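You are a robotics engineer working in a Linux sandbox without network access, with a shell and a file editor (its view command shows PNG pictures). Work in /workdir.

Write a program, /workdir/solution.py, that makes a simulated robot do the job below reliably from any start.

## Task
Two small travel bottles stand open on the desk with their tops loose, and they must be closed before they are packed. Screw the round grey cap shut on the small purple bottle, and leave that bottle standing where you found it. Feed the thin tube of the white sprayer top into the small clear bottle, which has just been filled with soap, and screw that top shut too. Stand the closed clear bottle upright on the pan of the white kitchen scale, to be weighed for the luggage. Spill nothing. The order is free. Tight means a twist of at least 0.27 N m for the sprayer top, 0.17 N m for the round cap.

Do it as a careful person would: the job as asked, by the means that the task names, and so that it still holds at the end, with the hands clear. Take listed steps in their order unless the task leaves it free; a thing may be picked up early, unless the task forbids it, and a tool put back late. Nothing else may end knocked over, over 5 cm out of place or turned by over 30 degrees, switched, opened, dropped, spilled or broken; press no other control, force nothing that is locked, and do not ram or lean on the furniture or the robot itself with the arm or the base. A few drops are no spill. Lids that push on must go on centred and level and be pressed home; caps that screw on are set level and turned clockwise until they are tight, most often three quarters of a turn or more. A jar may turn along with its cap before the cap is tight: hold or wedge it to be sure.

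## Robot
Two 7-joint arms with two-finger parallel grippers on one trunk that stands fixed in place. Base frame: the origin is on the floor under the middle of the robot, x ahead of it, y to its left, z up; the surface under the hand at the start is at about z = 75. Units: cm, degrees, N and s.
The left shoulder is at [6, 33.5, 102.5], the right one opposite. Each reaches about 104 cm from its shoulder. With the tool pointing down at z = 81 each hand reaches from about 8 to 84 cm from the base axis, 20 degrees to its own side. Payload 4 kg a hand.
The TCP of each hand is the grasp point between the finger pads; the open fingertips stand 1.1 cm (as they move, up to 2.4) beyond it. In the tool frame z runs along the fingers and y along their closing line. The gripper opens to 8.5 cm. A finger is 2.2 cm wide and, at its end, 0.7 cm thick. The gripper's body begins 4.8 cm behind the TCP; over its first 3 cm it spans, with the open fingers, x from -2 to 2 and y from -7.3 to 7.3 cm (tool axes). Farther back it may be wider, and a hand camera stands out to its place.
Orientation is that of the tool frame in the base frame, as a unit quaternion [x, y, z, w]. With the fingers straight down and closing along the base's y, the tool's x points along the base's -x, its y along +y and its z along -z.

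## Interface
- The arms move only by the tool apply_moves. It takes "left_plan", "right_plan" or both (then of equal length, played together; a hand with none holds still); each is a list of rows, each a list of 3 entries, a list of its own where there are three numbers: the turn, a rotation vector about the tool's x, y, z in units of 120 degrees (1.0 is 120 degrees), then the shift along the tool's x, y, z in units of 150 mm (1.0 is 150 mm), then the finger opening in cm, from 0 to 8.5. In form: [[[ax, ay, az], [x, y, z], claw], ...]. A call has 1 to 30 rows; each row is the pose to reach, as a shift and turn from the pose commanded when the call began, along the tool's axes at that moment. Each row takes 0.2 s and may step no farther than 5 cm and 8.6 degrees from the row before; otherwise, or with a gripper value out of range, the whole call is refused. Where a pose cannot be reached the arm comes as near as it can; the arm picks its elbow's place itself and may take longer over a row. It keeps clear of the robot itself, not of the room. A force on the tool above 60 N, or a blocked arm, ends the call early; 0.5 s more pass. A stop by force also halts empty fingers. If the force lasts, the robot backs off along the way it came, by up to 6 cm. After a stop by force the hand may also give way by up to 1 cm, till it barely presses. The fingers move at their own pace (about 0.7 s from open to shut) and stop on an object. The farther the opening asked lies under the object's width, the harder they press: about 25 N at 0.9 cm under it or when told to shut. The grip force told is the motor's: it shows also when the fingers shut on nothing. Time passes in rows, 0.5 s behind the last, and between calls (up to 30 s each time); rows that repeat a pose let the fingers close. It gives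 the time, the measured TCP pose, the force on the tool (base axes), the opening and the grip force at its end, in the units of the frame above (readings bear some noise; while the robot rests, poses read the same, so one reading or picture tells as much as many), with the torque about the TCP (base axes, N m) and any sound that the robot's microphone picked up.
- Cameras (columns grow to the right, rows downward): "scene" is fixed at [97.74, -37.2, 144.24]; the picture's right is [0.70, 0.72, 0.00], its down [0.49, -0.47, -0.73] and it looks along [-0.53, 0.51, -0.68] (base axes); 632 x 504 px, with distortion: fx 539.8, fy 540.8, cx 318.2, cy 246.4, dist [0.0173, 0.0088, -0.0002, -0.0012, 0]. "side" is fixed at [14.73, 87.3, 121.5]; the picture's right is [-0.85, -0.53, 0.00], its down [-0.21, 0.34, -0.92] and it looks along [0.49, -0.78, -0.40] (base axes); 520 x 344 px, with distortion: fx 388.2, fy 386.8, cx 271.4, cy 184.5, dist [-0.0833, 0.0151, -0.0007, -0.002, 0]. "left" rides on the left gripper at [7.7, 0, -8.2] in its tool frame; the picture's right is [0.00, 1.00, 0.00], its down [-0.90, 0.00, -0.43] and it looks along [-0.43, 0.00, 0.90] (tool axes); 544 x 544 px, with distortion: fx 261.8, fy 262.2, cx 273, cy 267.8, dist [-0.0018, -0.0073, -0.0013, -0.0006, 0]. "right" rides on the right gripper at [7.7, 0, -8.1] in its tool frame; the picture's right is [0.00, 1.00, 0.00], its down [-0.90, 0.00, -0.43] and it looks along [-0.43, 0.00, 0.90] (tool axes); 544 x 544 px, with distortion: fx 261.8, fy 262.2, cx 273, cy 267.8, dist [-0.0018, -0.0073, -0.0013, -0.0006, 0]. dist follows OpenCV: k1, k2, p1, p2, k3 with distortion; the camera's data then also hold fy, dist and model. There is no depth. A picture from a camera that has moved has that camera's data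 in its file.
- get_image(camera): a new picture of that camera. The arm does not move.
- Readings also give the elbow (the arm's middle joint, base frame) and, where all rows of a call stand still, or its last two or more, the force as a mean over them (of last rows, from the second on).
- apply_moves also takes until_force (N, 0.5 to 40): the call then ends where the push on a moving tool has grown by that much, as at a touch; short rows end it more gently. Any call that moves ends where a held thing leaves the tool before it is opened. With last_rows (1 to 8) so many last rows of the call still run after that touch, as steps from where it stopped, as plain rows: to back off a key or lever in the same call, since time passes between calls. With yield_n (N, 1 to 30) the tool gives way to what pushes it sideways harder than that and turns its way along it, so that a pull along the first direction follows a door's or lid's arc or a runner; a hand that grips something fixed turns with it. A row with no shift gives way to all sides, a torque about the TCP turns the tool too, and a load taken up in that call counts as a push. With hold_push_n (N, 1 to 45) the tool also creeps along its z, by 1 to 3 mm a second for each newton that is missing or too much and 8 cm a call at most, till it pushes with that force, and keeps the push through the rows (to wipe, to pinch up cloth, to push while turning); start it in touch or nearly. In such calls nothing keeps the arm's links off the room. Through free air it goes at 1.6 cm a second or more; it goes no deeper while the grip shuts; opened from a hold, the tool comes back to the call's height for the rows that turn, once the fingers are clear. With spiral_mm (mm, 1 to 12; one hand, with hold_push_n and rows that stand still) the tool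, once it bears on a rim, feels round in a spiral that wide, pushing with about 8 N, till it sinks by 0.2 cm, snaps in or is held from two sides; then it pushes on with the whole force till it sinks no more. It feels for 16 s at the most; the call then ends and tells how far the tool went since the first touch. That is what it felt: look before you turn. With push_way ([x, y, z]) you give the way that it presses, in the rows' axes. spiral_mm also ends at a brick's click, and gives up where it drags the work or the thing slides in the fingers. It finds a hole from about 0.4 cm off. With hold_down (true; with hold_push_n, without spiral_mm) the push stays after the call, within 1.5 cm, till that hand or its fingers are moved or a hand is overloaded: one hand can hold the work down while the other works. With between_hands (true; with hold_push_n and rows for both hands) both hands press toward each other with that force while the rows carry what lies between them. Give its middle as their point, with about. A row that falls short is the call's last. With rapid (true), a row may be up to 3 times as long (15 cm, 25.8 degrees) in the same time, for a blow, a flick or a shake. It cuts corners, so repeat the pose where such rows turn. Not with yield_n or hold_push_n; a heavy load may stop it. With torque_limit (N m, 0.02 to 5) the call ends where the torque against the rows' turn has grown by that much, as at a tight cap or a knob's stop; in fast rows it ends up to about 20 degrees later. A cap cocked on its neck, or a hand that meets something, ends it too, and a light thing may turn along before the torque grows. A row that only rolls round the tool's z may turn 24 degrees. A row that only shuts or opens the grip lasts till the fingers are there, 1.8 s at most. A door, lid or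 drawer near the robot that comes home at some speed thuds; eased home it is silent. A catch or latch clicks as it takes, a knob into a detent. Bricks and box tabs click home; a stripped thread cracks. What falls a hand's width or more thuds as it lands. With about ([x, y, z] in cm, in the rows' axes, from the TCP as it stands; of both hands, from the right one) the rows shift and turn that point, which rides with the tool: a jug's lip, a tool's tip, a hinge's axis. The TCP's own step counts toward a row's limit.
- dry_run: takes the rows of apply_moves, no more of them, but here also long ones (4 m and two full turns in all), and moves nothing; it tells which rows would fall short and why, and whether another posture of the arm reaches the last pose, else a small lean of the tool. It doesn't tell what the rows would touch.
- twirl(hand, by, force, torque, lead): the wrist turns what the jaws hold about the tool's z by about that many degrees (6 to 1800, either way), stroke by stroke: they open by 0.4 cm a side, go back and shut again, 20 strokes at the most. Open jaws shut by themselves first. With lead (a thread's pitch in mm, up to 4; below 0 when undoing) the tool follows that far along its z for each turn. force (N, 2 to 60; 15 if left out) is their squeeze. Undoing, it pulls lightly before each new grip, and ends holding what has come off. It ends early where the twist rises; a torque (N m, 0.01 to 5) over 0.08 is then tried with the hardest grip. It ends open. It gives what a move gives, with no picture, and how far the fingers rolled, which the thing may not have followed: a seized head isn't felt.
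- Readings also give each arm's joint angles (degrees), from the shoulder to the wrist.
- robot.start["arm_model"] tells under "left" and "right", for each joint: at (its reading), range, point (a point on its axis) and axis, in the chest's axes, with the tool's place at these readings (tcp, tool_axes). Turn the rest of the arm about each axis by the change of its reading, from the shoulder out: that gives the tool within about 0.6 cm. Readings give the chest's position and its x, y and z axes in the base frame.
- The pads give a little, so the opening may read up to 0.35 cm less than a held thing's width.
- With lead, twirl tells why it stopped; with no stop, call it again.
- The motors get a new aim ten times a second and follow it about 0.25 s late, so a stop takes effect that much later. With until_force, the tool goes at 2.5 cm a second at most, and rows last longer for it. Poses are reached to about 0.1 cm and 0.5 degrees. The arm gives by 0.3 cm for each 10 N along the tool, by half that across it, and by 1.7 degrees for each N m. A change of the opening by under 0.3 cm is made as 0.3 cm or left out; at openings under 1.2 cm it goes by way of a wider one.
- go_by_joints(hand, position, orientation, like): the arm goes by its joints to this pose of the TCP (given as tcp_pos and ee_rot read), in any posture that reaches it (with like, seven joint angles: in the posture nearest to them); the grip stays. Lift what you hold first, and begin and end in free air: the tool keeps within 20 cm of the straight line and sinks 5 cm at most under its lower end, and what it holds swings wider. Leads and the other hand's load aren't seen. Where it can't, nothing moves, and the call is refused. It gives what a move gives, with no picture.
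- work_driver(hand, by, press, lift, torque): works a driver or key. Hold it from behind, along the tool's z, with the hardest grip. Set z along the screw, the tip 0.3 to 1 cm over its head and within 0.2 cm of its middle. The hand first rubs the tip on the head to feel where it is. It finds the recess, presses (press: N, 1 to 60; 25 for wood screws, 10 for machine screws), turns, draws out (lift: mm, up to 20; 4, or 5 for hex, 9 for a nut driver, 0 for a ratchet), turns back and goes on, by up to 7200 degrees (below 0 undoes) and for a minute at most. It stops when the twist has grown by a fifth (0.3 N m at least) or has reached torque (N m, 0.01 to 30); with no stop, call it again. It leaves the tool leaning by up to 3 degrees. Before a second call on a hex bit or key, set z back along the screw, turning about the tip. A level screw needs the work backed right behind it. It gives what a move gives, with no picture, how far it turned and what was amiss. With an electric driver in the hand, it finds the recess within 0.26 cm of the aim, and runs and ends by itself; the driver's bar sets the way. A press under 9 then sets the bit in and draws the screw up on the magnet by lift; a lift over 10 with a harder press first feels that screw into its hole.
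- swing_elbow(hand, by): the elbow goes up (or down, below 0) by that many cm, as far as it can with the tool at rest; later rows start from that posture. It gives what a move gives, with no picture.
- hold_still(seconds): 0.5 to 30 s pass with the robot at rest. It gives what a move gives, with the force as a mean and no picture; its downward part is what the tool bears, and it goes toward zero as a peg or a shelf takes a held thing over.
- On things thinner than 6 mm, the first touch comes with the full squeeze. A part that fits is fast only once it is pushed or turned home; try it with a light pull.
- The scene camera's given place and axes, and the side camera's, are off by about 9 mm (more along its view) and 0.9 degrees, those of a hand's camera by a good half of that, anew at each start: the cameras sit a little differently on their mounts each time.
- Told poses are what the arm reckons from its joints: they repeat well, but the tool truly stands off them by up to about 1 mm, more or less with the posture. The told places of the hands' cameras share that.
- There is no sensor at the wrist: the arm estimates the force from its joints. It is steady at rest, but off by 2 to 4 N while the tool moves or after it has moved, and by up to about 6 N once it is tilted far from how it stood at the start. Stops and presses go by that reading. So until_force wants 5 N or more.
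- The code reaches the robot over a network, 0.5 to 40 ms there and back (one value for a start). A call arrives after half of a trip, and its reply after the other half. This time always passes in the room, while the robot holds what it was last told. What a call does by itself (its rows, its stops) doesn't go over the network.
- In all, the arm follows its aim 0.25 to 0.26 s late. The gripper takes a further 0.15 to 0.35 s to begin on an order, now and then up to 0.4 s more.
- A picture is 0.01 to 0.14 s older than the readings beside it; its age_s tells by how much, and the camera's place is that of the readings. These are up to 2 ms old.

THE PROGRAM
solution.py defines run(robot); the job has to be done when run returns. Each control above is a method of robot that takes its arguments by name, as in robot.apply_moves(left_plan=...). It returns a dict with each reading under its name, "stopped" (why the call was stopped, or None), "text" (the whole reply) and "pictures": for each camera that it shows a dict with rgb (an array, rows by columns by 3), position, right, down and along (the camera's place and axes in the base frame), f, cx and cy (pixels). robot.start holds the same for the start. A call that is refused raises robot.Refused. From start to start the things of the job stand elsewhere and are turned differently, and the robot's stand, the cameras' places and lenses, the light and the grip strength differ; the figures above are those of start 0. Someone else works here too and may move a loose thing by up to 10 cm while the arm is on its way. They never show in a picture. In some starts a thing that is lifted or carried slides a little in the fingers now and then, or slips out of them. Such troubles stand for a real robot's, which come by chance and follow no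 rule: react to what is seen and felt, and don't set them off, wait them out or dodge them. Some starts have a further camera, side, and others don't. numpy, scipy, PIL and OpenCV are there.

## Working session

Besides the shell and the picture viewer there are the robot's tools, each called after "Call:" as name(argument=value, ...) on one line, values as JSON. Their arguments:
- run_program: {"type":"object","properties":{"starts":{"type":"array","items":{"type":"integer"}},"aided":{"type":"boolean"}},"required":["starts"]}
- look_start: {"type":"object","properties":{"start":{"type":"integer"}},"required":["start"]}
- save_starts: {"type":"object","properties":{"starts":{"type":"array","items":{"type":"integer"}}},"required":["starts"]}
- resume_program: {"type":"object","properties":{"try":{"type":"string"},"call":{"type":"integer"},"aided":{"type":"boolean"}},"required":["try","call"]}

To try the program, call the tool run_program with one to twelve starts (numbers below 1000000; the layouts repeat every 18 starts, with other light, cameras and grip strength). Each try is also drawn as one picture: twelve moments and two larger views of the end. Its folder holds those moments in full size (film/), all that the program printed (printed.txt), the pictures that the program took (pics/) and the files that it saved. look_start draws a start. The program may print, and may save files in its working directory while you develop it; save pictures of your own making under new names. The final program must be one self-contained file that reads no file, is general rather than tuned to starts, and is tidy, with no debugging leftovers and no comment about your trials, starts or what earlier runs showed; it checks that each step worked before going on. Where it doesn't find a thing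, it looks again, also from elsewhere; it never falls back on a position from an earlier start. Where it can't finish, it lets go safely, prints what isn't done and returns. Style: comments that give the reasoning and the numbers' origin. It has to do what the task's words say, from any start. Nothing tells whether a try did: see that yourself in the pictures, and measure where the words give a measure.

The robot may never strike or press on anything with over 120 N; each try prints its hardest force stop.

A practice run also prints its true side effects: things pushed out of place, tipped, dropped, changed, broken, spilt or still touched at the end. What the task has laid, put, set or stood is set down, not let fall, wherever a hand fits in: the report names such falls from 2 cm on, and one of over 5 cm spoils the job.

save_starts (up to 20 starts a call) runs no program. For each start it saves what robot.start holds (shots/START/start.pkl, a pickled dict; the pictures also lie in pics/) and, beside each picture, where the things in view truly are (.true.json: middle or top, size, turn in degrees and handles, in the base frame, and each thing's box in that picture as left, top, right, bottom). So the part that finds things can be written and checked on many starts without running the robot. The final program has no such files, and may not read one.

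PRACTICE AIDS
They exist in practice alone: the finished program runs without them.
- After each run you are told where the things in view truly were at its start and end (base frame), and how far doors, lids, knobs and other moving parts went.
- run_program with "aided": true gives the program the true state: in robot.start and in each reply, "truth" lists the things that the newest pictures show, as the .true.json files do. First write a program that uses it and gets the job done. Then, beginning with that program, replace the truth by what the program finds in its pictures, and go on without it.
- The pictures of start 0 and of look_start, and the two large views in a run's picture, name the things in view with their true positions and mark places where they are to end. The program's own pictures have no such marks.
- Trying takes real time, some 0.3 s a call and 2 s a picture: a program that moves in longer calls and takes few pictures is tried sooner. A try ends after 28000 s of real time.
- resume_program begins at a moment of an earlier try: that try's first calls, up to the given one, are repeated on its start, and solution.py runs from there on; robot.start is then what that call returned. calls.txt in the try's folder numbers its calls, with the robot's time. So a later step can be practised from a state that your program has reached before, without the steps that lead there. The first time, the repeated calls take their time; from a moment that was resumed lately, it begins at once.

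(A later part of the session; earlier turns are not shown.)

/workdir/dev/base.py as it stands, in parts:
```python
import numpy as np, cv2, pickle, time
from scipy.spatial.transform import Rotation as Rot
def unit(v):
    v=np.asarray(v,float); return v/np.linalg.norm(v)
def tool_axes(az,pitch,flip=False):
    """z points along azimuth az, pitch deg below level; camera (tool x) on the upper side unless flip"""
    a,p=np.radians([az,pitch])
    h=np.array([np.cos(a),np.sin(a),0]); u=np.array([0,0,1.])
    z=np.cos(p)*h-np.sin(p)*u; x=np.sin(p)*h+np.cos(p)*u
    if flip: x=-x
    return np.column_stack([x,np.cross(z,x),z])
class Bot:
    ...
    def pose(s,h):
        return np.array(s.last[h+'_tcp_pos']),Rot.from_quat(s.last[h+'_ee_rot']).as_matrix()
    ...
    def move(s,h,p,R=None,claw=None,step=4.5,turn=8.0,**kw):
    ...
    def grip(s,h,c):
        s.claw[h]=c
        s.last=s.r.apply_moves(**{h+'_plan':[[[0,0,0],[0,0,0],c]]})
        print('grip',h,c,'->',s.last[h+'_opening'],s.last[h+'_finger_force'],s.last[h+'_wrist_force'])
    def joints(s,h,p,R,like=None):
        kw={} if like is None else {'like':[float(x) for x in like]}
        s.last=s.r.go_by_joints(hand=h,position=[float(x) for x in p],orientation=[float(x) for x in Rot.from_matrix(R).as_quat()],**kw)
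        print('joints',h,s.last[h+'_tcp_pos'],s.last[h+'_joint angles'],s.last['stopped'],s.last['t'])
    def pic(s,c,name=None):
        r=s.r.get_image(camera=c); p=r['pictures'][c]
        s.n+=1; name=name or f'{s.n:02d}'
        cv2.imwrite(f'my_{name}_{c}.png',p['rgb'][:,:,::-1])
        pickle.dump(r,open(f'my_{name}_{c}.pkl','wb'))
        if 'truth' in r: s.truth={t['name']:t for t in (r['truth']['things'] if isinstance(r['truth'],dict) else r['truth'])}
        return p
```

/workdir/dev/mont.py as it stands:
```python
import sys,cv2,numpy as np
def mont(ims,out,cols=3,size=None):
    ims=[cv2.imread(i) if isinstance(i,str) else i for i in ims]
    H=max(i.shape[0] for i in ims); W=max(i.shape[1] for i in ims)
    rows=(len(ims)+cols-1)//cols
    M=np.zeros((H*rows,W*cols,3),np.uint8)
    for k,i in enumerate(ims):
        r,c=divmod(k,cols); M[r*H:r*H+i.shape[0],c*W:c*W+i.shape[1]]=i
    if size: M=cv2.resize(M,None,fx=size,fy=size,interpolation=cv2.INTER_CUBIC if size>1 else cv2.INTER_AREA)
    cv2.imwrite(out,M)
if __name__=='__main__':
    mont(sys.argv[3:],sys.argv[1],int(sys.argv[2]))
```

View /tmp/a.png

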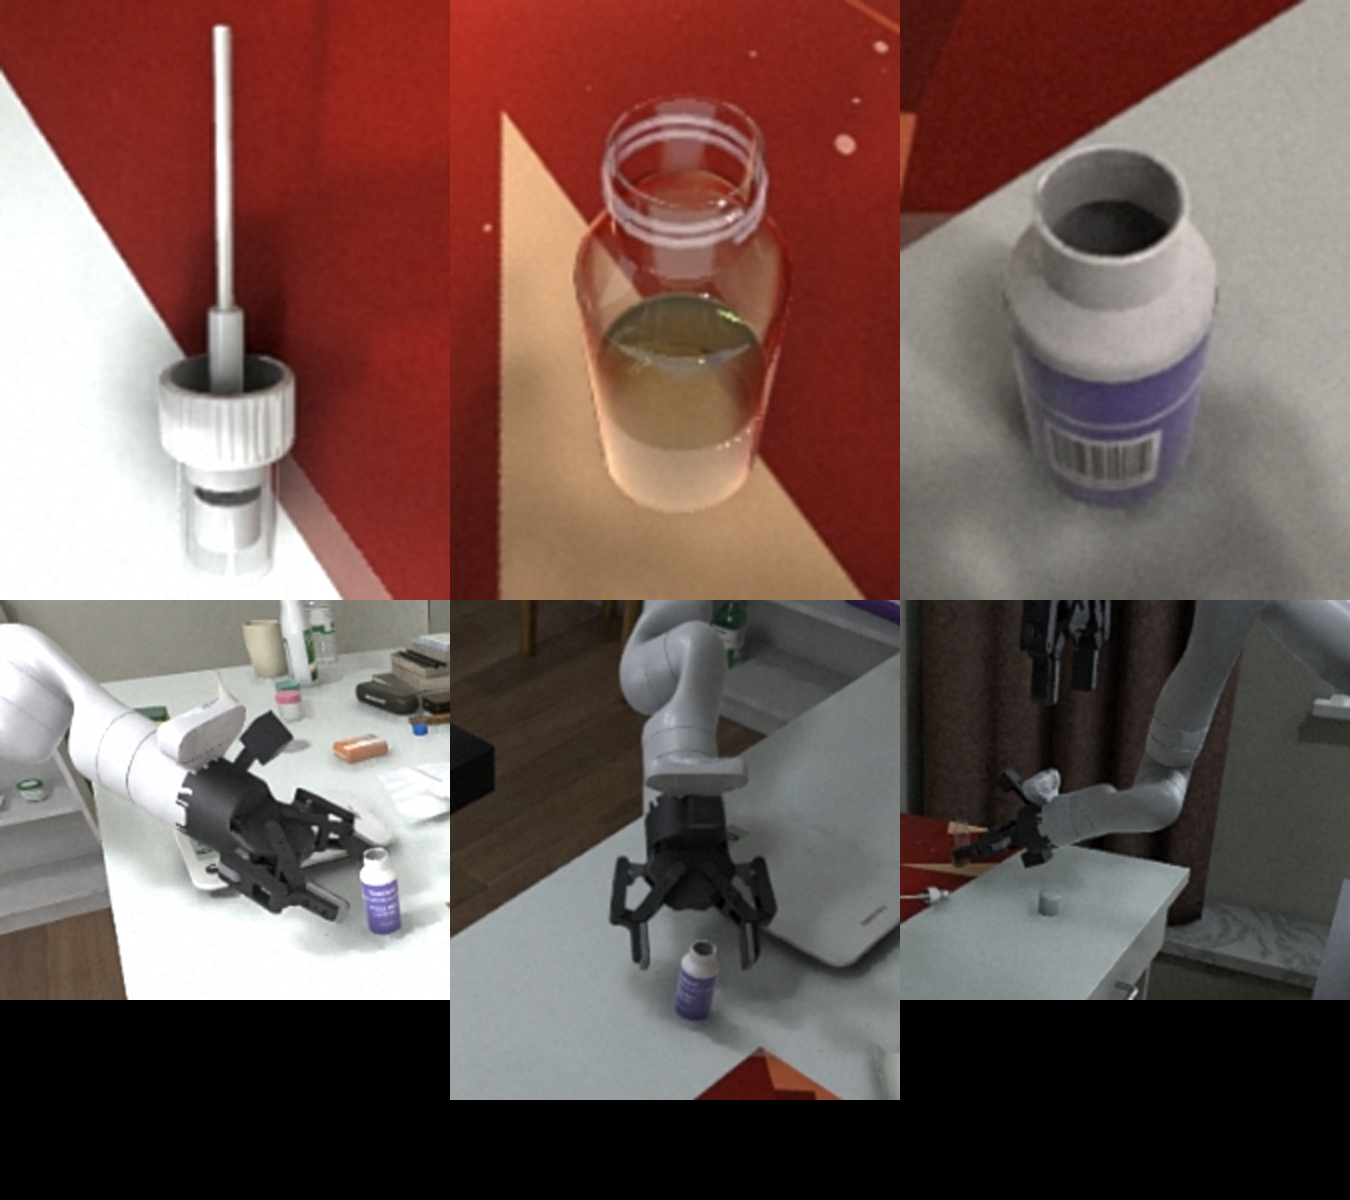

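```bash
cd /workdir && cat >> dev/base.py <<'E'
CAM_P=np.array([7.7,0,-8.15]); CAM_A=np.radians(25.5)
CAM_R=np.column_stack([[0,1,0],[-np.cos(CAM_A),0,-np.sin(CAM_A)],[-np.sin(CAM_A),0,np.cos(CAM_A)]])
def view_pose(target,az,down,dist):
    """tool pose with the camera dist from target, looking along az, down degrees below level"""
    R=tool_axes(az,down-25.5); c=np.array(target)-dist*(R@CAM_R[:,2]); return c-R@CAM_P,R
def project(p,X):
    X=np.asarray(X,float)-p['position']; x=X@p['right']; y=X@p['down']; z=X@p['along']
    x=x/z;y=y/z; k1,k2,p1,p2,k3=p.get('dist',np.zeros(5)); r2=x*x+y*y; g=1+k1*r2+k2*r2**2+k3*r2**3
    return np.stack([p['f']*(x*g+2*p1*x*y+p2*(r2+2*x*x))+p['cx'],p.get('fy',p['f'])*(y*g+p1*(r2+2*y*y)+2*p2*x*y)+p['cy']],-1)
def ray(p,uv):
    K=np.array([[p['f'],0,p['cx']],[0,p.get('fy',p['f']),p['cy']],[0,0,1]])
    n=cv2.undistortPoints(np.asarray(uv,float).reshape(-1,1,2),K,np.array(p['dist'],float)).reshape(-1,2)
    return n[:,:1]*p['right']+n[:,1:]*p['down']+p['along']
E
cat > dev/e2.py <<'E'
def run(robot):
    b=Bot(robot)
    b.joints('left',[70,18,100],tool_axes(0,0))
    b.joints('right',*view_pose([58,18,102],90,0,28))
    b.pic('right','open'); b.grip('left',2.8); b.pic('right','g28');b.pic('left','g28')
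    b.move('left',[70,18,100],tool_axes(0,0)@Rot.from_euler('z',90,degrees=True).as_matrix())
    b.pic('right','g28top'); b.grip('left',8.5); b.pic('right','opentop'); b.grip('left',4.5); b.pic('right','g45top');b.pic('left','g45')
    b.grip('left',0);b.pic('left','g0'); b.pic('right','g0top')
E
cat dev/base.py dev/e2.py > solution.py
```

```text
(no output)
```

Call:
run_program(starts=[0], aided=true)

```text
start 0: the program crashed; ended at 9 s after 2 calls; force stops 0; side effects: none; picture: runs/003_start0/film.png
truly, at the start (base frame, cm): cooling lotion bottle middle [61.6, 26.1, 78.7], turned -15.0 degrees; travel spray bottle middle [71.3, -15.9, 78.9], turned -140.0 degrees; kitchen scale pan top [59.8, 47.2, 76.8], turned -90.0 degrees; round cap middle [52.0, -7.0, 76.5], turned -90.0 degrees; clear sprayer hood middle [66.5, -2.1, 76.1], turned -24.0 degrees; sprayer button middle [66.5, -2.2, 76.1], slid to -0.0 (shut 0.0, open 0.4); sprayer top middle [69.1, 1.7, 76.6], turned -24.0 degrees; kitchen scale tare button middle [49.4, 41.7, 76.9], slid to -0.0 (shut 0.0, open 0.2)
truly, at the end (base frame, cm): cooling lotion bottle middle [61.6, 26.1, 78.7], turned -15.0 degrees; travel spray bottle middle [71.3, -15.9, 78.9], turned -140.0 degrees; kitchen scale pan top [59.8, 47.2, 76.8], turned -90.0 degrees; sprayer top middle [69.1, 1.7, 76.6], turned -24.0 degrees; crumpled tissue middle [82.2, 31.9, 75.7], its own corners [[75.5, 33.2, 76.0], [80.8, 25.4, 75.8], [88.8, 29.9, 75.6], [85.3, 38.6, 75.5]], 74% lying open; round cap middle [52.0, -7.0, 76.5], turned -90.0 degrees; sprayer button middle [66.5, -2.2, 76.1], slid to -0.0 (shut 0.0, open 0.4); clear sprayer hood middle [66.5, -2.1, 76.1], turned -24.0 degrees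; leather pouch middle [95.3, 9.8, 78.9]; USB plug middle [96.6, 24.6, 75.8], turned 82.0 degrees; pointed cap middle [92.6, -6.5, 84.1], turned -90.0 degrees; hair tie middle [88.5, 41.5, 75.2]; kitchen scale tare button middle [49.4, 41.7, 76.9], slid to -0.0 (shut 0.0, open 0.2); kitchen scale middle [58.0, 47.2, 75.9], turned -90.0 degrees; saline bottle middle [92.6, -6.5, 78.7], turned -90.0 degrees; right desk drawer middle [59.0, -0.3, 64.9], slid to 0.0 (shut 0.0, open 35.0)
truly, parts that move: sprayer button slides from 0 (shut) to 4 (open) mm: -0 at the start, -0 to -0 on the way, -0 at the end; kitchen scale tare button slides from 0 (shut) to 2 (open) mm: -0 at the start, -0 to -0 on the way, -0 at the end; right desk drawer slides from 0 (shut) to 350 (open) mm: 0 at the start, 0 to 0 on the way, 0 at the end
joints left [69.99, 17.98, 100.0] [24.5, 47.2, 0.7, 123.0, -24.1, -80.8, 3.6] None 9.1
Traceback (most recent call last):
  File "solution.py", line 65, in run
    b.joints('right',*view_pose([58,18,102],90,0,28))
    ~~~~~~~~^^^^^^^^^^^^^^^^^^^^^^^^^^^^^^^^^^^^^^^^^
  File "solution.py", line 40, in joints
    s.last=s.r.go_by_joints(hand=h,position=[float(x) for x in p],orientation=[float(x) for x in Rot.from_matrix(R).as_quat()],**kw)
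           ~~~~~~~~~~~~~~~~^^^^^^^^^^^^^^^^^^^^^^^^^^^^^^^^^^^^^^^^^^^^^^^^^^^^^^^^^^^^^^^^^^^^^^^^^^^^^^^^^^^^^^^^^^^^^^^^^^^^^^^^^
Refused: it found no way there; nothing moved
```

```bash
cd /workdir && cat > dev/e2.py <<'E'
def run(robot):
    b=Bot(robot)
    rz=lambda a: Rot.from_euler('z',a,degrees=True).as_matrix()
    b.joints('left',[72,18,92],tool_axes(0,0)@rz(-50))
    b.joints('right',*view_pose([58,18,92],90,50,30))
    b.pic('right','open'); b.grip('left',2.8); b.pic('right','g28');b.pic('left','g28')
    b.move('left',[72,18,92],tool_axes(0,0)@rz(40))
    b.pic('right','g28top'); b.grip('left',8.5); b.pic('right','opentop'); b.grip('left',4.5); b.pic('right','g45top');b.pic('left','g45')
    b.grip('left',0);b.pic('left','g0'); b.pic('right','g0top')
E
cat dev/base.py dev/e2.py > solution.py
```

```text
(no output)
```

Call:
run_program(starts=[0])

```text
start 0: the program ran to its end; ended at 23 s after 16 calls; force stops 0; side effects: none; picture: runs/004_start0/film.png
truly, at the start (base frame, cm): cooling lotion bottle middle [61.6, 26.1, 78.7], turned -15.0 degrees; travel spray bottle middle [71.3, -15.9, 78.9], turned -140.0 degrees; kitchen scale pan top [59.8, 47.2, 76.8], turned -90.0 degrees; round cap middle [52.0, -7.0, 76.5], turned -90.0 degrees; clear sprayer hood middle [66.5, -2.1, 76.1], turned -24.0 degrees; sprayer button middle [66.5, -2.2, 76.1], slid to -0.0 (shut 0.0, open 0.4); sprayer top middle [69.1, 1.7, 76.6], turned -24.0 degrees; kitchen scale tare button middle [49.4, 41.7, 76.9], slid to -0.0 (shut 0.0, open 0.2)
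truly, at the end (base frame, cm): cooling lotion bottle middle [61.6, 26.1, 78.7], turned -15.0 degrees; travel spray bottle middle [71.3, -15.9, 78.9], turned -140.0 degrees; kitchen scale pan top [59.8, 47.2, 76.8], turned -90.0 degrees; crumpled tissue middle [82.2, 31.9, 75.7], its own corners [[75.5, 33.2, 76.0], [80.8, 25.4, 75.8], [88.8, 29.9, 75.6], [85.3, 38.6, 75.5]], 74% lying open; sprayer top middle [69.1, 1.7, 76.6], turned -24.0 degrees; sprayer button middle [66.5, -2.2, 76.1], slid to -0.0 (shut 0.0, open 0.4); clear sprayer hood middle [66.5, -2.1, 76.1], turned -24.0 degrees; leather pouch middle [95.3, 9.8, 78.9]; round cap middle [52.0, -7.0, 76.5], turned -90.0 degrees; USB plug middle [96.6, 24.6, 75.8], turned 82.0 degrees; pointed cap middle [92.6, -6.5, 84.1], turned -90.0 degrees; hair tie middle [88.5, 41.5, 75.2]; saline bottle middle [92.6, -6.5, 78.7], turned -90.0 degrees; right desk drawer middle [59.0, -0.3, 64.9], slid to 0.0 (shut 0.0, open 35.0); kitchen scale middle [58.0, 47.2, 75.9], turned -90.0 degrees; kitchen scale tare button middle [49.4, 41.7, 76.9], slid to -0.0 (shut 0.0, open 0.2)
truly, parts that move: sprayer button slides from 0 (shut) to 4 (open) mm: -0 at the start, -0 to -0 on the way, -0 at the end; kitchen scale tare button slides from 0 (shut) to 2 (open) mm: -0 at the start, -0 to -0 on the way, -0 at the end; right desk drawer slides from 0 (shut) to 350 (open) mm: 0 at the start, 0 to 0 on the way, 0 at the end
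joints left [72.04, 17.99, 91.99] [6.2, 64.0, -23.2, 116.2, -15.8, -94.2, -29.4] None 10.1
joints right [58.0, 2.94, 104.58] [-21.7, 54.2, -60.1, 83.5, -26.1, 42.5, 92.5] None 13.3
grip left 2.8 -> 2.82 0.0 [-0.3, 0.7, 0.8]
move left [72 18 92] err 0.07 stop None F [-0.9, -0.3, 0.8] q [28.7, 60.2, 7.7, 117.2, -24.9, -84.7, 35.1] t 18.0
grip left 8.5 -> 8.48 0.1 [-0.9, -0.3, 0.6]
grip left 4.5 -> 4.48 0.1 [-0.8, -0.2, 0.7]
grip left 0 -> 0.0 18.6 [-0.6, -0.2, 0.7]
```

```bash
cd /workdir/runs/004_start0; python3 -c "
import cv2,sys,pickle,numpy as np
sys.path.insert(0,'../../dev')
from mont import mont
from base import *
def rect(name,plane):
    r=pickle.load(open(f'my_{name}_right.pkl','rb')); p=r['pictures']['right']
    P=np.array(r['left_tcp_pos']);R=Rot.from_quat(r['left_ee_rot']).as_matrix()
    s=22
    z,a=np.meshgrid(np.arange(-36,4,1/s),np.arange(11,-9,-1/s))
    X=P+z[...,None]*R[:,2]+a[...,None]*R[:,plane]
    uv=project(p,X).astype(np.float32)
    im=cv2.remap(p['rgb'][:,:,::-1],uv[...,0],uv[...,1],cv2.INTER_CUBIC)
    im=(255*(im/255.)**0.55).astype(np.uint8)
    for k in range(-36,4,2):
        cv2.line(im,((k+36)*s,0),((k+36)*s,2000),(0,200,0) if k%10==0 else (120,160,120),1); cv2.putText(im,str(k),((k+36)*s+2,12),0,.4,(0,0,255))
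    for k in range(-8,12,2):
        cv2.line(im,(0,(11-k)*s),(2000,(11-k)*s),(0,200,0) if k==0 else (120,160,120),1); cv2.putText(im,str(k),(2,(11-k)*s-2),0,.4,(0,0,255))
    return im
mont([rect('g28',0),rect('g28top',1),rect('opentop',1),rect('g0top',1)],'/tmp/a.png',2)
"
```

```text
Traceback (most recent call last):
  File "<string>", line 20, in <module>
    mont([rect('g28',0),rect('g28top',1),rect('opentop',1),rect('g0top',1)],'/tmp/a.png',2)
          ~~~~^^^^^^^^^
  File "<string>", line 8, in rect
    P=np.array(r['left_tcp_pos']);R=Rot.from_quat(r['left_ee_rot']).as_matrix()
               ~^^^^^^^^^^^^^^^^
KeyError: 'left_tcp_pos'
```

View /tmp/a.png

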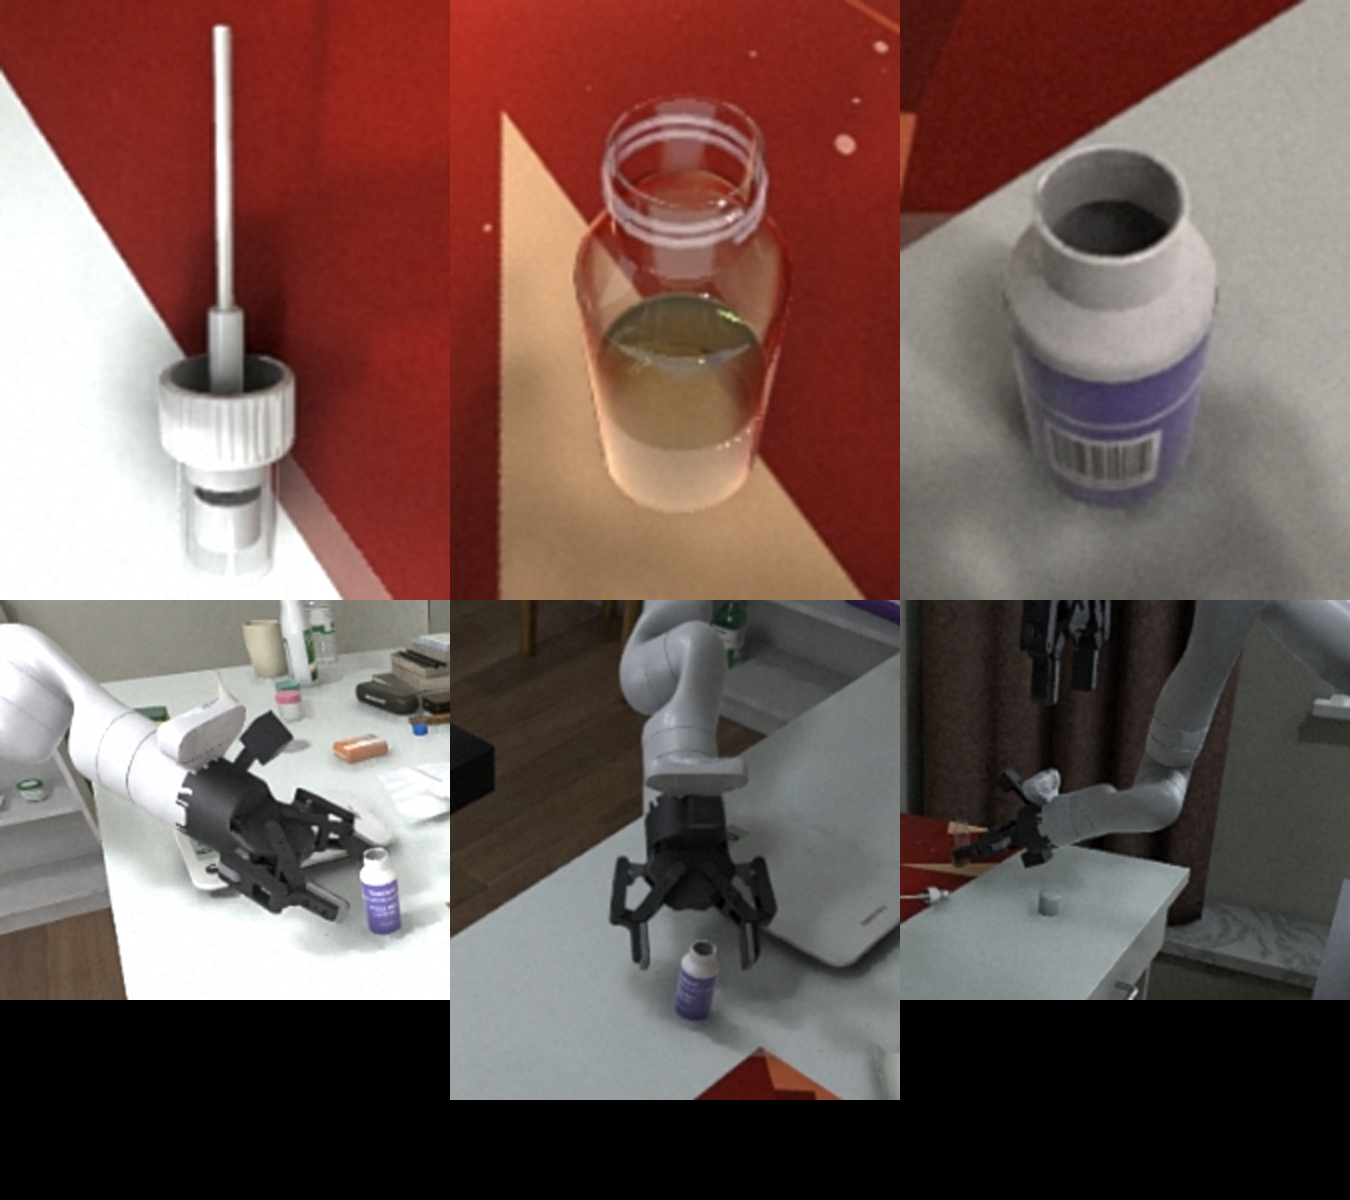

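```bash
cd /workdir/runs/004_start0; python3 -c "
import cv2,sys,pickle,numpy as np
sys.path.insert(0,'../../dev')
from mont import mont
from base import *
rz=lambda a: Rot.from_euler('z',a,degrees=True).as_matrix()
def rect(name,plane):
    r=pickle.load(open(f'my_{name}_right.pkl','rb')); p=r['pictures']['right']
    P=np.array([72,18,92]);R=tool_axes(0,0)@rz([-50,40][plane])
    s=20
    z,a=np.meshgrid(np.arange(-36,4,1/s),np.arange(11,-9,-1/s))
    X=P+z[...,None]*R[:,2]+a[...,None]*R[:,plane]
    uv=project(p,X).astype(np.float32)
    im=cv2.remap(p['rgb'][:,:,::-1],uv[...,0],uv[...,1],cv2.INTER_CUBIC)
    im=(255*(im/255.)**0.55).astype(np.uint8)
    for k in range(-36,4,2):
        cv2.line(im,((k+36)*s,0),((k+36)*s,2000),(0,200,0) if k%10==0 else (120,160,120),1); cv2.putText(im,str(k),((k+36)*s+2,12),0,.4,(0,0,255))
    for k in range(-8,12,2):
        cv2.line(im,(0,(11-k)*s),(2000,(11-k)*s),(0,200,0) if k==0 else (120,160,120),1); cv2.putText(im,str(k),(2,(11-k)*s-2),0,.4,(0,0,255))
    print(r.keys())
    return im
mont([rect('g28',0),rect('g28top',1),rect('opentop',1),rect('g0top',1)],'/tmp/b.png',2)
"
```

```text
dict_keys(['stopped', 'text', 'taken', 'pictures'])
dict_keys(['stopped', 'text', 'taken', 'pictures'])
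dict_keys(['stopped', 'text', 'taken', 'pictures'])
dict_keys(['stopped', 'text', 'taken', 'pictures'])
```

View /tmp/b.png

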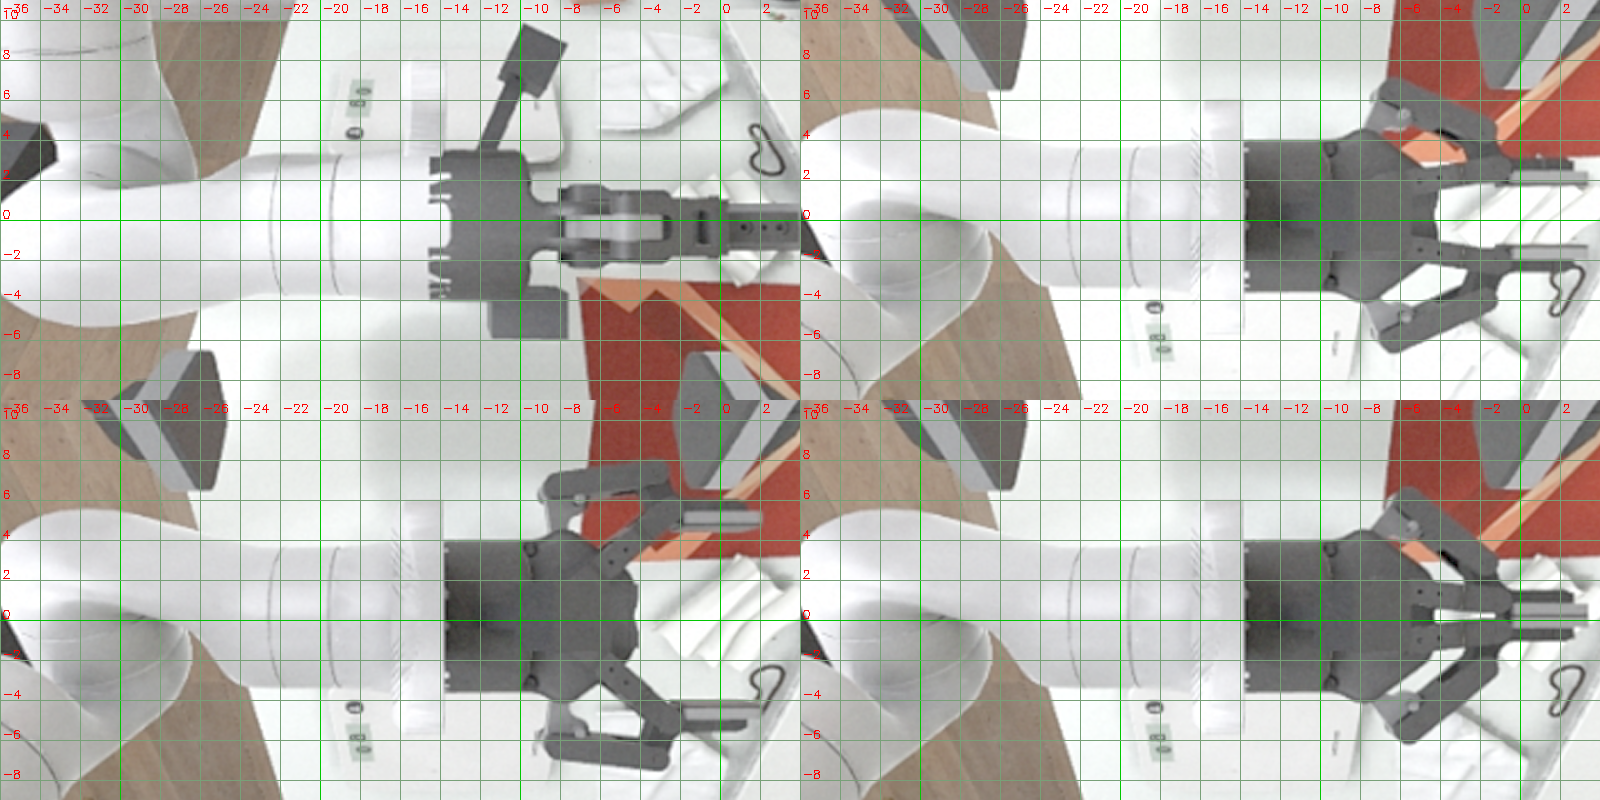

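```bash
cd /workdir && cat > dev/kin.py <<'E'
class Arm:
    def __init__(s,start,h):
        m=start['arm_model'][h]; s.h=h
        C=np.array(start['chest axes']).T; c=np.array(start['chest position'])
        s.at=np.array(m['at']); s.lim=np.array(m['range'])
        s.pt=np.array(m['point'])@C.T+c; s.ax=np.array([unit(C@a) for a in np.array(m['axis'])])
        s.tcp=C@np.array(m['tcp'])+c; s.R=Rot.from_matrix(C@np.array(m['tool_axes']).T).as_matrix()
    def fk(s,q):
        R=np.eye(3); t=np.zeros(3); P=[];A=[]
        for i in range(7):
            P.append(R@s.pt[i]+t); A.append(R@s.ax[i])
            Ri=cv2.Rodrigues(s.ax[i]*np.radians(q[i]-s.at[i]))[0]
            t=t+R@(s.pt[i]-Ri@s.pt[i]); R=R@Ri
        return R@s.tcp+t,R@s.R,np.array(P),np.array(A)
    def ik(s,p,R,q0,it=80):
        q=np.array(q0,float)
        for k in range(it):
            t,Q,P,A=s.fk(q)
            e=np.r_[p-t,30*cv2.Rodrigues(R@Q.T)[0].ravel()]
            J=np.vstack([np.cross(A,t-P).T,30*A.T])
            Ji=J.T@np.linalg.inv(J@J.T+4*np.eye(6))
            # elbow up
            g=np.zeros(7); g[:3]=np.cross(A[:3],P[3]-P[:3])[:,2]
            d=Ji@e+(np.eye(7)-np.linalg.pinv(J)@J)@g*0.01*(k<it-15)
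            d=d/max(1,np.abs(d).max()/0.3)
            q=np.clip(q+np.degrees(d),s.lim[:,0]+3,s.lim[:,1]-3)
        return q,np.linalg.norm(e)
    def best(s,p,R,near):
        out=[]
        for q5 in(-120,0,120):
          for q6 in(-50,50):
            for q7 in(-120,0,120):
                q,e=s.ik(np.array(p,float),R,[0,40,0,90,q5,q6,q7],50)
                if e<0.2: out.append((np.abs(q-near).sum()+3*np.maximum(0,np.abs(q[[4,6]])-120).sum(),tuple(q)))
        return np.array(min(out)[1]) if out else None
def goj(b,h,p,R):
    a=Arm(b.r.start,h); q=a.best(p,R,np.array(b.last[h+'_joint angles'])); print('want',np.round(q))
    b.joints(h,p,R,q)
def tr(b,*names):
    T={t['name']:t for t in b.last.get('truth',[])}
    for n in names:
        if n in T: print('    ',n,T[n]['centre'],T[n].get('yaw'),T[n].get('tilt'))
def rz(a): return Rot.from_euler('z',a,degrees=True).as_matrix()
def brief(b,h):
    l=b.last; print('  ',h,'p',l[h+'_tcp_pos'],'F',l[h+'_wrist_force'],'T',l[h+'_wrist_torque'],'open',l[h+'_opening'],l[h+'_finger_force'],'stop',l['stopped'],[x for x in l['text'].split('\n') if not x.startswith(('left','right','chest','t:'))])
E
cat > dev/e3.py <<'E'
def run(robot):
    b=Bot(robot)
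    P=np.array([61.6,26.1,75]); C=np.array([52,-7,75.])
    az=47
    Rh=tool_axes(az,20); Rt=tool_axes(az,90)   # camera of the top hand points along az (away from holder)
    b.joints('right',[45,-35,105],tool_axes(az,60))
    Rc=tool_axes(az-60,90)
    goj(b,'left',C+[0,0,15],Rc)
    b.move('left',C+[0,0,7],claw=5.5); b.pic('left','capabove')
    b.move('left',C+[0,0,3.3],step=1.5)
    b.grip('left',2.6); b.grip('left',2.1); b.grip('left',1.5); b.grip('left',.5);b.grip('left',0); b.pic('left','capheld')
    b.move('left',C+[0,0,20]); tr(b,'round cap')
    b.move('left',P+[0,5,28],Rt)
    g=P+[0,0,3.8]-1.0*Rh[:,2]
    goj(b,'right',g-8*Rh[:,2]+[0,0,10],Rh)
    b.move('right',g-6*Rh[:,2],claw=6.5); b.pic('right','pre')
    b.move('right',g,step=1.5); b.pic('right','at')
    b.grip('right',0); b.pic('right','held'); tr(b,'cooling lotion bottle')
    R0=tool_axes(az+40,90)
    b.move('left',P+[0,0,16],Rt); b.pic('left','over'); 
    b.move('left',P+[0,0,11.5],R0); b.pic('left','over2'); b.pic('right','over2'); b.pic('scene','over2')
    tr(b,'round cap')
    b.move('left',P+[0,0,8],step=0.25,until_force=6); brief(b,'left'); tr(b,'round cap','cooling lotion bottle')
    b.pic('right','on')
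    for k in range(7):
        rows=[[[0,0,10*(i+1)/120],[0,0,0],0] for i in range(8)]
        b.last=robot.apply_moves(left_plan=rows,hold_push_n=6,torque_limit=0.22); brief(b,'left'); brief(b,'right'); tr(b,'round cap','cooling lotion bottle')
        if b.last['stopped']: break
        b.grip('left',4.2)
        b.move('left',b.pose('left')[0],R0,turn=20); b.grip('left',0); brief(b,'left')
    b.pic('right','done'); b.pic('left','done')
    b.last=robot.hold_still(seconds=1); brief(b,'left');brief(b,'right')
    b.grip('left',5); brief(b,'left');brief(b,'right'); b.move('left',P+[0,0,25]); b.grip('right',6.5); b.move('right',g-8*Rh[:,2]); tr(b,'round cap','cooling lotion bottle')
E
cat dev/base.py dev/kin.py dev/e3.py > solution.py
```

```text
(no output)
```

Call:
run_program(starts=[0], aided=true)

```text
start 0: the program ran to its end; ended at 59 s after 40 calls; force stops 0; side effects: none; picture: runs/005_start0/film.png
truly, at the start (base frame, cm): cooling lotion bottle middle [61.6, 26.1, 78.7], turned -15.0 degrees; travel spray bottle middle [71.3, -15.9, 78.9], turned -140.0 degrees; kitchen scale pan top [59.8, 47.2, 76.8], turned -90.0 degrees; round cap middle [52.0, -7.0, 76.5], turned -90.0 degrees; clear sprayer hood middle [66.5, -2.1, 76.1], turned -24.0 degrees; sprayer button middle [66.5, -2.2, 76.1], slid to -0.0 (shut 0.0, open 0.4); sprayer top middle [69.1, 1.7, 76.6], turned -24.0 degrees; kitchen scale tare button middle [49.4, 41.7, 76.9], slid to -0.0 (shut 0.0, open 0.2)
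truly, at the end (base frame, cm): cooling lotion bottle middle [61.6, 26.1, 78.7], turned -15.0 degrees; travel spray bottle middle [71.3, -15.9, 78.9], turned -140.0 degrees; kitchen scale pan top [59.8, 47.2, 76.8], turned -90.0 degrees; round cap middle [61.6, 26.1, 83.1], turned -149.0 degrees; kitchen scale tare button middle [49.4, 41.7, 76.9], slid to -0.0 (shut 0.0, open 0.2); sprayer top middle [69.1, 1.7, 76.6], turned -24.0 degrees; sprayer button middle [66.5, -2.2, 76.1], slid to -0.0 (shut 0.0, open 0.4); clear sprayer hood middle [66.5, -2.1, 76.1], turned -24.0 degrees; right desk drawer middle [59.0, -0.3, 64.9], slid to 0.0 (shut 0.0, open 35.0); kitchen scale middle [58.0, 47.2, 75.9], turned -90.0 degrees; crumpled tissue middle [82.2, 31.9, 75.7], its own corners [[75.5, 33.2, 76.0], [80.8, 25.4, 75.8], [88.8, 29.9, 75.6], [85.3, 38.6, 75.5]], 74% lying open; hair tie middle [88.5, 41.5, 75.2]; leather pouch middle [95.3, 9.8, 78.9]; tissue middle [80.8, 52.9, 75.4], its own corners [[76.0, 62.9, 75.0], [72.9, 44.3, 75.4], [78.8, 51.2, 76.1], [89.7, 60.4, 75.1]], 85% lying open; USB plug middle [96.6, 24.6, 75.8], turned 82.0 degrees
truly, parts that move: sprayer button slides from 0 (shut) to 4 (open) mm: -0 at the start, -0 to -0 on the way, -0 at the end; kitchen scale tare button slides from 0 (shut) to 2 (open) mm: -0 at the start, -0 to -0 on the way, -0 at the end; right desk drawer slides from 0 (shut) to 350 (open) mm: 0 at the start, 0 to 0 on the way, 0 at the end; hand soap pump slides from 0 (shut) to 13 (open) mm: -0 at the start, -0 to -0 on the way, -0 at the end; left desk drawer slides from 0 (shut) to 350 (open) mm: 0 at the start, 0 to 0 on the way, 0 at the end
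nded pose now lies on the row's line, as far along as the tool got ["stopped in row 9 (left hand): the force on the tool changed by as much as was asked; the commanded pose now lies on the row's line, as far along as the tool got"]
     round cap [61.6, 26.1, 83.2] 10.0 0
     cooling lotion bottle [61.6, 26.1, 78.8] -15.0 0
   left p [61.6, 26.07, 84.91] F [-1.4, -1.7, 5.2] T [0.2, 0.18, 0.06] open 3.04 20.1 stop None []
   right p [60.95, 25.4, 79.18] F [1.9, 4.5, 1.3] T [-0.18, -0.18, -0.29] open 3.14 24.4 stop None []
     round cap [61.6, 26.1, 83.1] -70.0 0
     cooling lotion bottle [61.6, 26.1, 78.7] -15.0 0
grip left 4.2 -> 4.16 0.0 [-1.0, -1.8, 0.4]
move left [61.6 26.1 84.9] err 0.23 stop None F [-1.0, -1.7, -0.2] q [34.8, 54.3, 56.0, 79.2, -45.5, 70.5, -62.0] t 46.7
grip left 0 -> 3.04 25.0 [-2.0, -1.7, 1.5]
   left p [61.62, 26.09, 84.62] F [-2.0, -1.7, 1.5] T [0.07, -0.27, 0.03] open 3.04 25.0 stop None []
   left p [61.59, 26.07, 84.56] F [-2.8, -2.1, -0.1] T [0.45, -0.31, 0.24] open 3.04 24.7 stop stopped in row 8 (left hand): the torque grew by the amount asked; the commanded pose is now the measured one ['stopped in row 8 (left hand): the torque grew by the amount asked; the commanded pose is now the measured one']
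   right p [60.95, 25.4, 79.19] F [2.5, 3.4, -0.5] T [0.17, -0.21, -0.1] open 3.14 25.2 stop stopped in row 8 (left hand): the torque grew by the amount asked; the commanded pose is now the measured one ['stopped in row 8 (left hand): the torque grew by the amount asked; the commanded pose is now the measured one']
     round cap [61.6, 26.1, 83.1] -149.0 0
     cooling lotion bottle [61.6, 26.1, 78.8] -15.0 0
   left p [61.59, 26.07, 84.56] F [-2.9, -2.0, 0.1] T [0.44, -0.31, 0.24] open 3.04 24.6 stop None []
   right p [60.96, 25.4, 79.19] F [2.7, 3.3, -0.4] T [0.18, -0.22, -0.09] open 3.14 24.8 stop None []
grip left 5 -> 4.96 0.0 [-2.6, -2.3, -0.1]
   left p [61.59, 26.07, 84.56] F [-2.6, -2.3, -0.1] T [0.43, -0.33, 0.26] open 4.96 0.0 stop None []
   right p [60.94, 25.42, 79.19] F [2.3, 3.6, -0.5] T [0.19, -0.24, -0.11] open 3.14 25.0 stop None []
move left [ 61.6  26.1 100. ] err 0.09 stop None F [-0.3, -0.9, -0.7] q [25.9, 39.5, 39.2, 64.4, -23.9, 83.5, 1.5] t 56.4
grip right 6.5 -> 6.53 0.0 [1.9, 3.7, -0.1]
move right [55.8 19.9 81.9] err 0.06 stop None F [3.0, 6.5, 0.0] q [39.9, 61.2, -9.2, 106.4, -0.4, -57.0, 9.0] t 58.6
     round cap [61.6, 26.1, 83.1] -149.0 0
     cooling lotion bottle [61.6, 26.1, 78.7] -15.0 0
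```

```bash
cd /workdir; cut -c1-260 $(ls -d runs/* | tail -1)/printed.txt
```

```text
joints right [44.99, -35.03, 105.02] [-21.2, 3.5, 4.5, 110.3, -33.5, 61.1, 88.0] None 3.5
want [ 39.  48.  -5.  60.   4.  72. -30.]
joints left [51.97, -6.98, 89.95] [38.9, 48.0, -4.3, 60.3, 3.3, 71.9, -29.7] None 13.7
move left [52. -7. 82.] err 0.08 stop None F [-2.2, -0.9, 0.3] q [39.0, 52.9, -4.0, 65.7, 3.6, 61.7, -29.9] t 15.2
move left [52.  -7.  78.3] err 0.02 stop None F [-3.4, -2.4, 1.9] q [39.1, 55.6, -3.8, 67.4, 3.7, 57.3, -30.0] t 16.3
grip left 2.6 -> 3.04 19.4 [-3.5, -2.3, 1.7]
grip left 2.1 -> 3.04 19.9 [-3.5, -2.4, 1.6]
grip left 1.5 -> 3.04 20.2 [-3.3, -2.5, 1.7]
grip left 0.5 -> 3.04 20.1 [-3.5, -2.3, 1.6]
grip left 0 -> 3.04 19.9 [-3.3, -2.3, 1.7]
move left [52. -7. 95.] err 0.13 stop None F [-2.0, -1.3, 0.0] q [39.1, 45.8, -4.1, 55.2, 3.0, 79.2, -29.3] t 22.0
     round cap [52.0, -6.8, 93.2] -90.0 0
move left [ 61.6  31.1 103. ] err 0.13 stop None F [-2.8, -1.6, 1.2] q [7.4, 34.9, 11.4, 61.0, -6.9, 84.4, -44.5] t 24.3
want [ 40.  48.  -9. 109.  -2. -46.   8.]
joints right [55.79, 20.0, 91.88] [39.7, 47.7, -10.0, 108.5, -2.8, -45.8, 9.3] None 30.6
move right [57.1 21.3 81.2] err 0.06 stop None F [1.5, 4.4, 1.5] q [40.2, 62.9, -9.1, 102.3, -0.4, -54.7, 9.0] t 31.8
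move right [61.  25.4 79.1] err 0.07 stop None F [0.8, 3.2, 1.2] q [41.2, 68.0, -8.7, 89.3, -0.6, -46.8, 9.1] t 33.4
grip right 0 -> 3.14 24.7 [1.4, 5.6, 0.9]
     cooling lotion bottle [61.6, 26.1, 78.7] -15.0 0
move left [61.6 26.1 91. ] err 0.05 stop None F [-2.7, -1.6, 1.1] q [12.6, 40.4, 10.5, 73.5, -7.4, 66.8, -48.7] t 36.1
move left [61.6 26.1 86.5] err 0.06 stop None F [-1.3, -1.1, 0.9] q [17.8, 43.9, 20.0, 77.5, -15.6, 61.2, -82.5] t 37.6
     round cap [61.6, 26.2, 84.7] 10.0 0
move left [61.6 26.1 83. ] err 1.97 stop stopped in row 9 (left hand): the force on the tool changed by as much as was asked; the commanded pose now lies on the row's line, as far along as the tool got F [-0.1, -1.2, 1.6] q [17.7, 45.0, 19.7, 78.3, -16.0, 59.4
   left p [61.59, 26.07, 84.97] F [-0.1, -1.2, 1.6] T [0.08, 0.05, 0.16] open 3.04 19.7 stop stopped in row 9 (left hand): the force on the tool changed by as much as was asked; the commanded pose now lies on the row's line, as far along as the tool got ["stop
     round cap [61.6, 26.1, 83.2] 10.0 0
     cooling lotion bottle [61.6, 26.1, 78.8] -15.0 0
   left p [61.6, 26.07, 84.91] F [-1.4, -1.7, 5.2] T [0.2, 0.18, 0.06] open 3.04 20.1 stop None []
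   right p [60.95, 25.4, 79.18] F [1.9, 4.5, 1.3] T [-0.18, -0.18, -0.29] open 3.14 24.4 stop None []
     round cap [61.6, 26.1, 83.1] -70.0 0
     cooling lotion bottle [61.6, 26.1, 78.7] -15.0 0
grip left 4.2 -> 4.16 0.0 [-1.0, -1.8, 0.4]
move left [61.6 26.1 84.9] err 0.23 stop None F [-1.0, -1.7, -0.2] q [34.8, 54.3, 56.0, 79.2, -45.5, 70.5, -62.0] t 46.7
grip left 0 -> 3.04 25.0 [-2.0, -1.7, 1.5]
   left p [61.62, 26.09, 84.62] F [-2.0, -1.7, 1.5] T [0.07, -0.27, 0.03] open 3.04 25.0 stop None []
   left p [61.59, 26.07, 84.56] F [-2.8, -2.1, -0.1] T [0.45, -0.31, 0.24] open 3.04 24.7 stop stopped in row 8 (left hand): the torque grew by the amount asked; the commanded pose is now the measured one ['stopped in row 8 (left hand): the torque grew by the 
   right p [60.95, 25.4, 79.19] F [2.5, 3.4, -0.5] T [0.17, -0.21, -0.1] open 3.14 25.2 stop stopped in row 8 (left hand): the torque grew by the amount asked; the commanded pose is now the measured one ['stopped in row 8 (left hand): the torque grew by the am
     round cap [61.6, 26.1, 83.1] -149.0 0
     cooling lotion bottle [61.6, 26.1, 78.8] -15.0 0
   left p [61.59, 26.07, 84.56] F [-2.9, -2.0, 0.1] T [0.44, -0.31, 0.24] open 3.04 24.6 stop None []
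   right p [60.96, 25.4, 79.19] F [2.7, 3.3, -0.4] T [0.18, -0.22, -0.09] open 3.14 24.8 stop None []
grip left 5 -> 4.96 0.0 [-2.6, -2.3, -0.1]
   left p [61.59, 26.07, 84.56] F [-2.6, -2.3, -0.1] T [0.43, -0.33, 0.26] open 4.96 0.0 stop None []
   right p [60.94, 25.42, 79.19] F [2.3, 3.6, -0.5] T [0.19, -0.24, -0.11] open 3.14 25.0 stop None []
move left [ 61.6  26.1 100. ] err 0.09 stop None F [-0.3, -0.9, -0.7] q [25.9, 39.5, 39.2, 64.4, -23.9, 83.5, 1.5] t 56.4
grip right 6.5 -> 6.53 0.0 [1.9, 3.7, -0.1]
move right [55.8 19.9 81.9] err 0.06 stop None F [3.0, 6.5, 0.0] q [39.9, 61.2, -9.2, 106.4, -0.4, -57.0, 9.0] t 58.6
     round cap [61.6, 26.1, 83.1] -149.0 0
     cooling lotion bottle [61.6, 26.1, 78.7] -15.0 0
```

```bash
cd /workdir && cat runs/005_start0/calls.txt | sed -n 24,30p; sed -i 's/^import numpy as np, cv2, pickle, time$/import numpy as np, cv2, pickle, time, builtins\ndef print(*a):\n    with open("log.txt","a") as f: builtins.print(*a,file=f)/' dev/base.py
cat >> dev/kin.py <<'E'
def yaw(b,h):
    R=b.pose(h)[1]; return np.degrees(np.arctan2(R[1,0],R[0,0]))
def st(b,top,hold,name,bot,tag=''):
    l=b.last; T={t['name']:t for t in l.get('truth',[])}; c=T.get(name,{}); o=T.get(bot,{})
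    ex=[x for x in l['text'].split('\n') if not x.startswith(('left','right','chest','t:'))]
    print(tag,'yaw %.0f z %.2f Fz %.1f Tz %.2f g %.1f/%.2f| hold Tz %.2f Fz %.1f| cap'%(yaw(b,top),l[top+'_tcp_pos'][2],l[top+'_wrist_force'][2],l[top+'_wrist_torque'][2],l[top+'_finger_force'],l[top+'_opening'],l[hold+'_wrist_torque'][2],l[hold+'_wrist_force'][2]),c.get('centre'),c.get('yaw'),c.get('tilt'),'bot',o.get('yaw'),' '.join(ex)[:200])
E
cat > dev/e4.py <<'E'
def run(robot):
    b=Bot(robot); b.claw={'left':0,'right':0}
    R0=tool_axes(47+40,90); S=lambda t='':st(b,'left','right','round cap','cooling lotion bottle',t)
    S()
    for k in range(9):
        for j in range(2):
            rows=[[[0,0,10*(i+1)/120],[0,0,0],0] for i in range(4)]
            b.last=robot.apply_moves(left_plan=rows,hold_push_n=5); S('turn')
        b.last=robot.apply_moves(left_plan=[[[0,0,0],[0,0,0],4.2]]); S('open'); b.claw['left']=4.2
        b.last=robot.apply_moves(left_plan=b.rows('left',b.pose('left')[0],R0,turn=20))
        b.last=robot.apply_moves(left_plan=[[[0,0,0],[0,0,0],0]]); S('shut')
    b.pic('right','done'); b.pic('left','done')
E
cat dev/base.py dev/kin.py dev/e4.py > solution.py
```

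```text
24 37.6 s get_image
25 37.6 s get_image
26 37.7 s get_image
27 40.0 s apply_moves
28 40.0 s get_image
29 43.7 s apply_moves
30 45.2 s apply_moves
```

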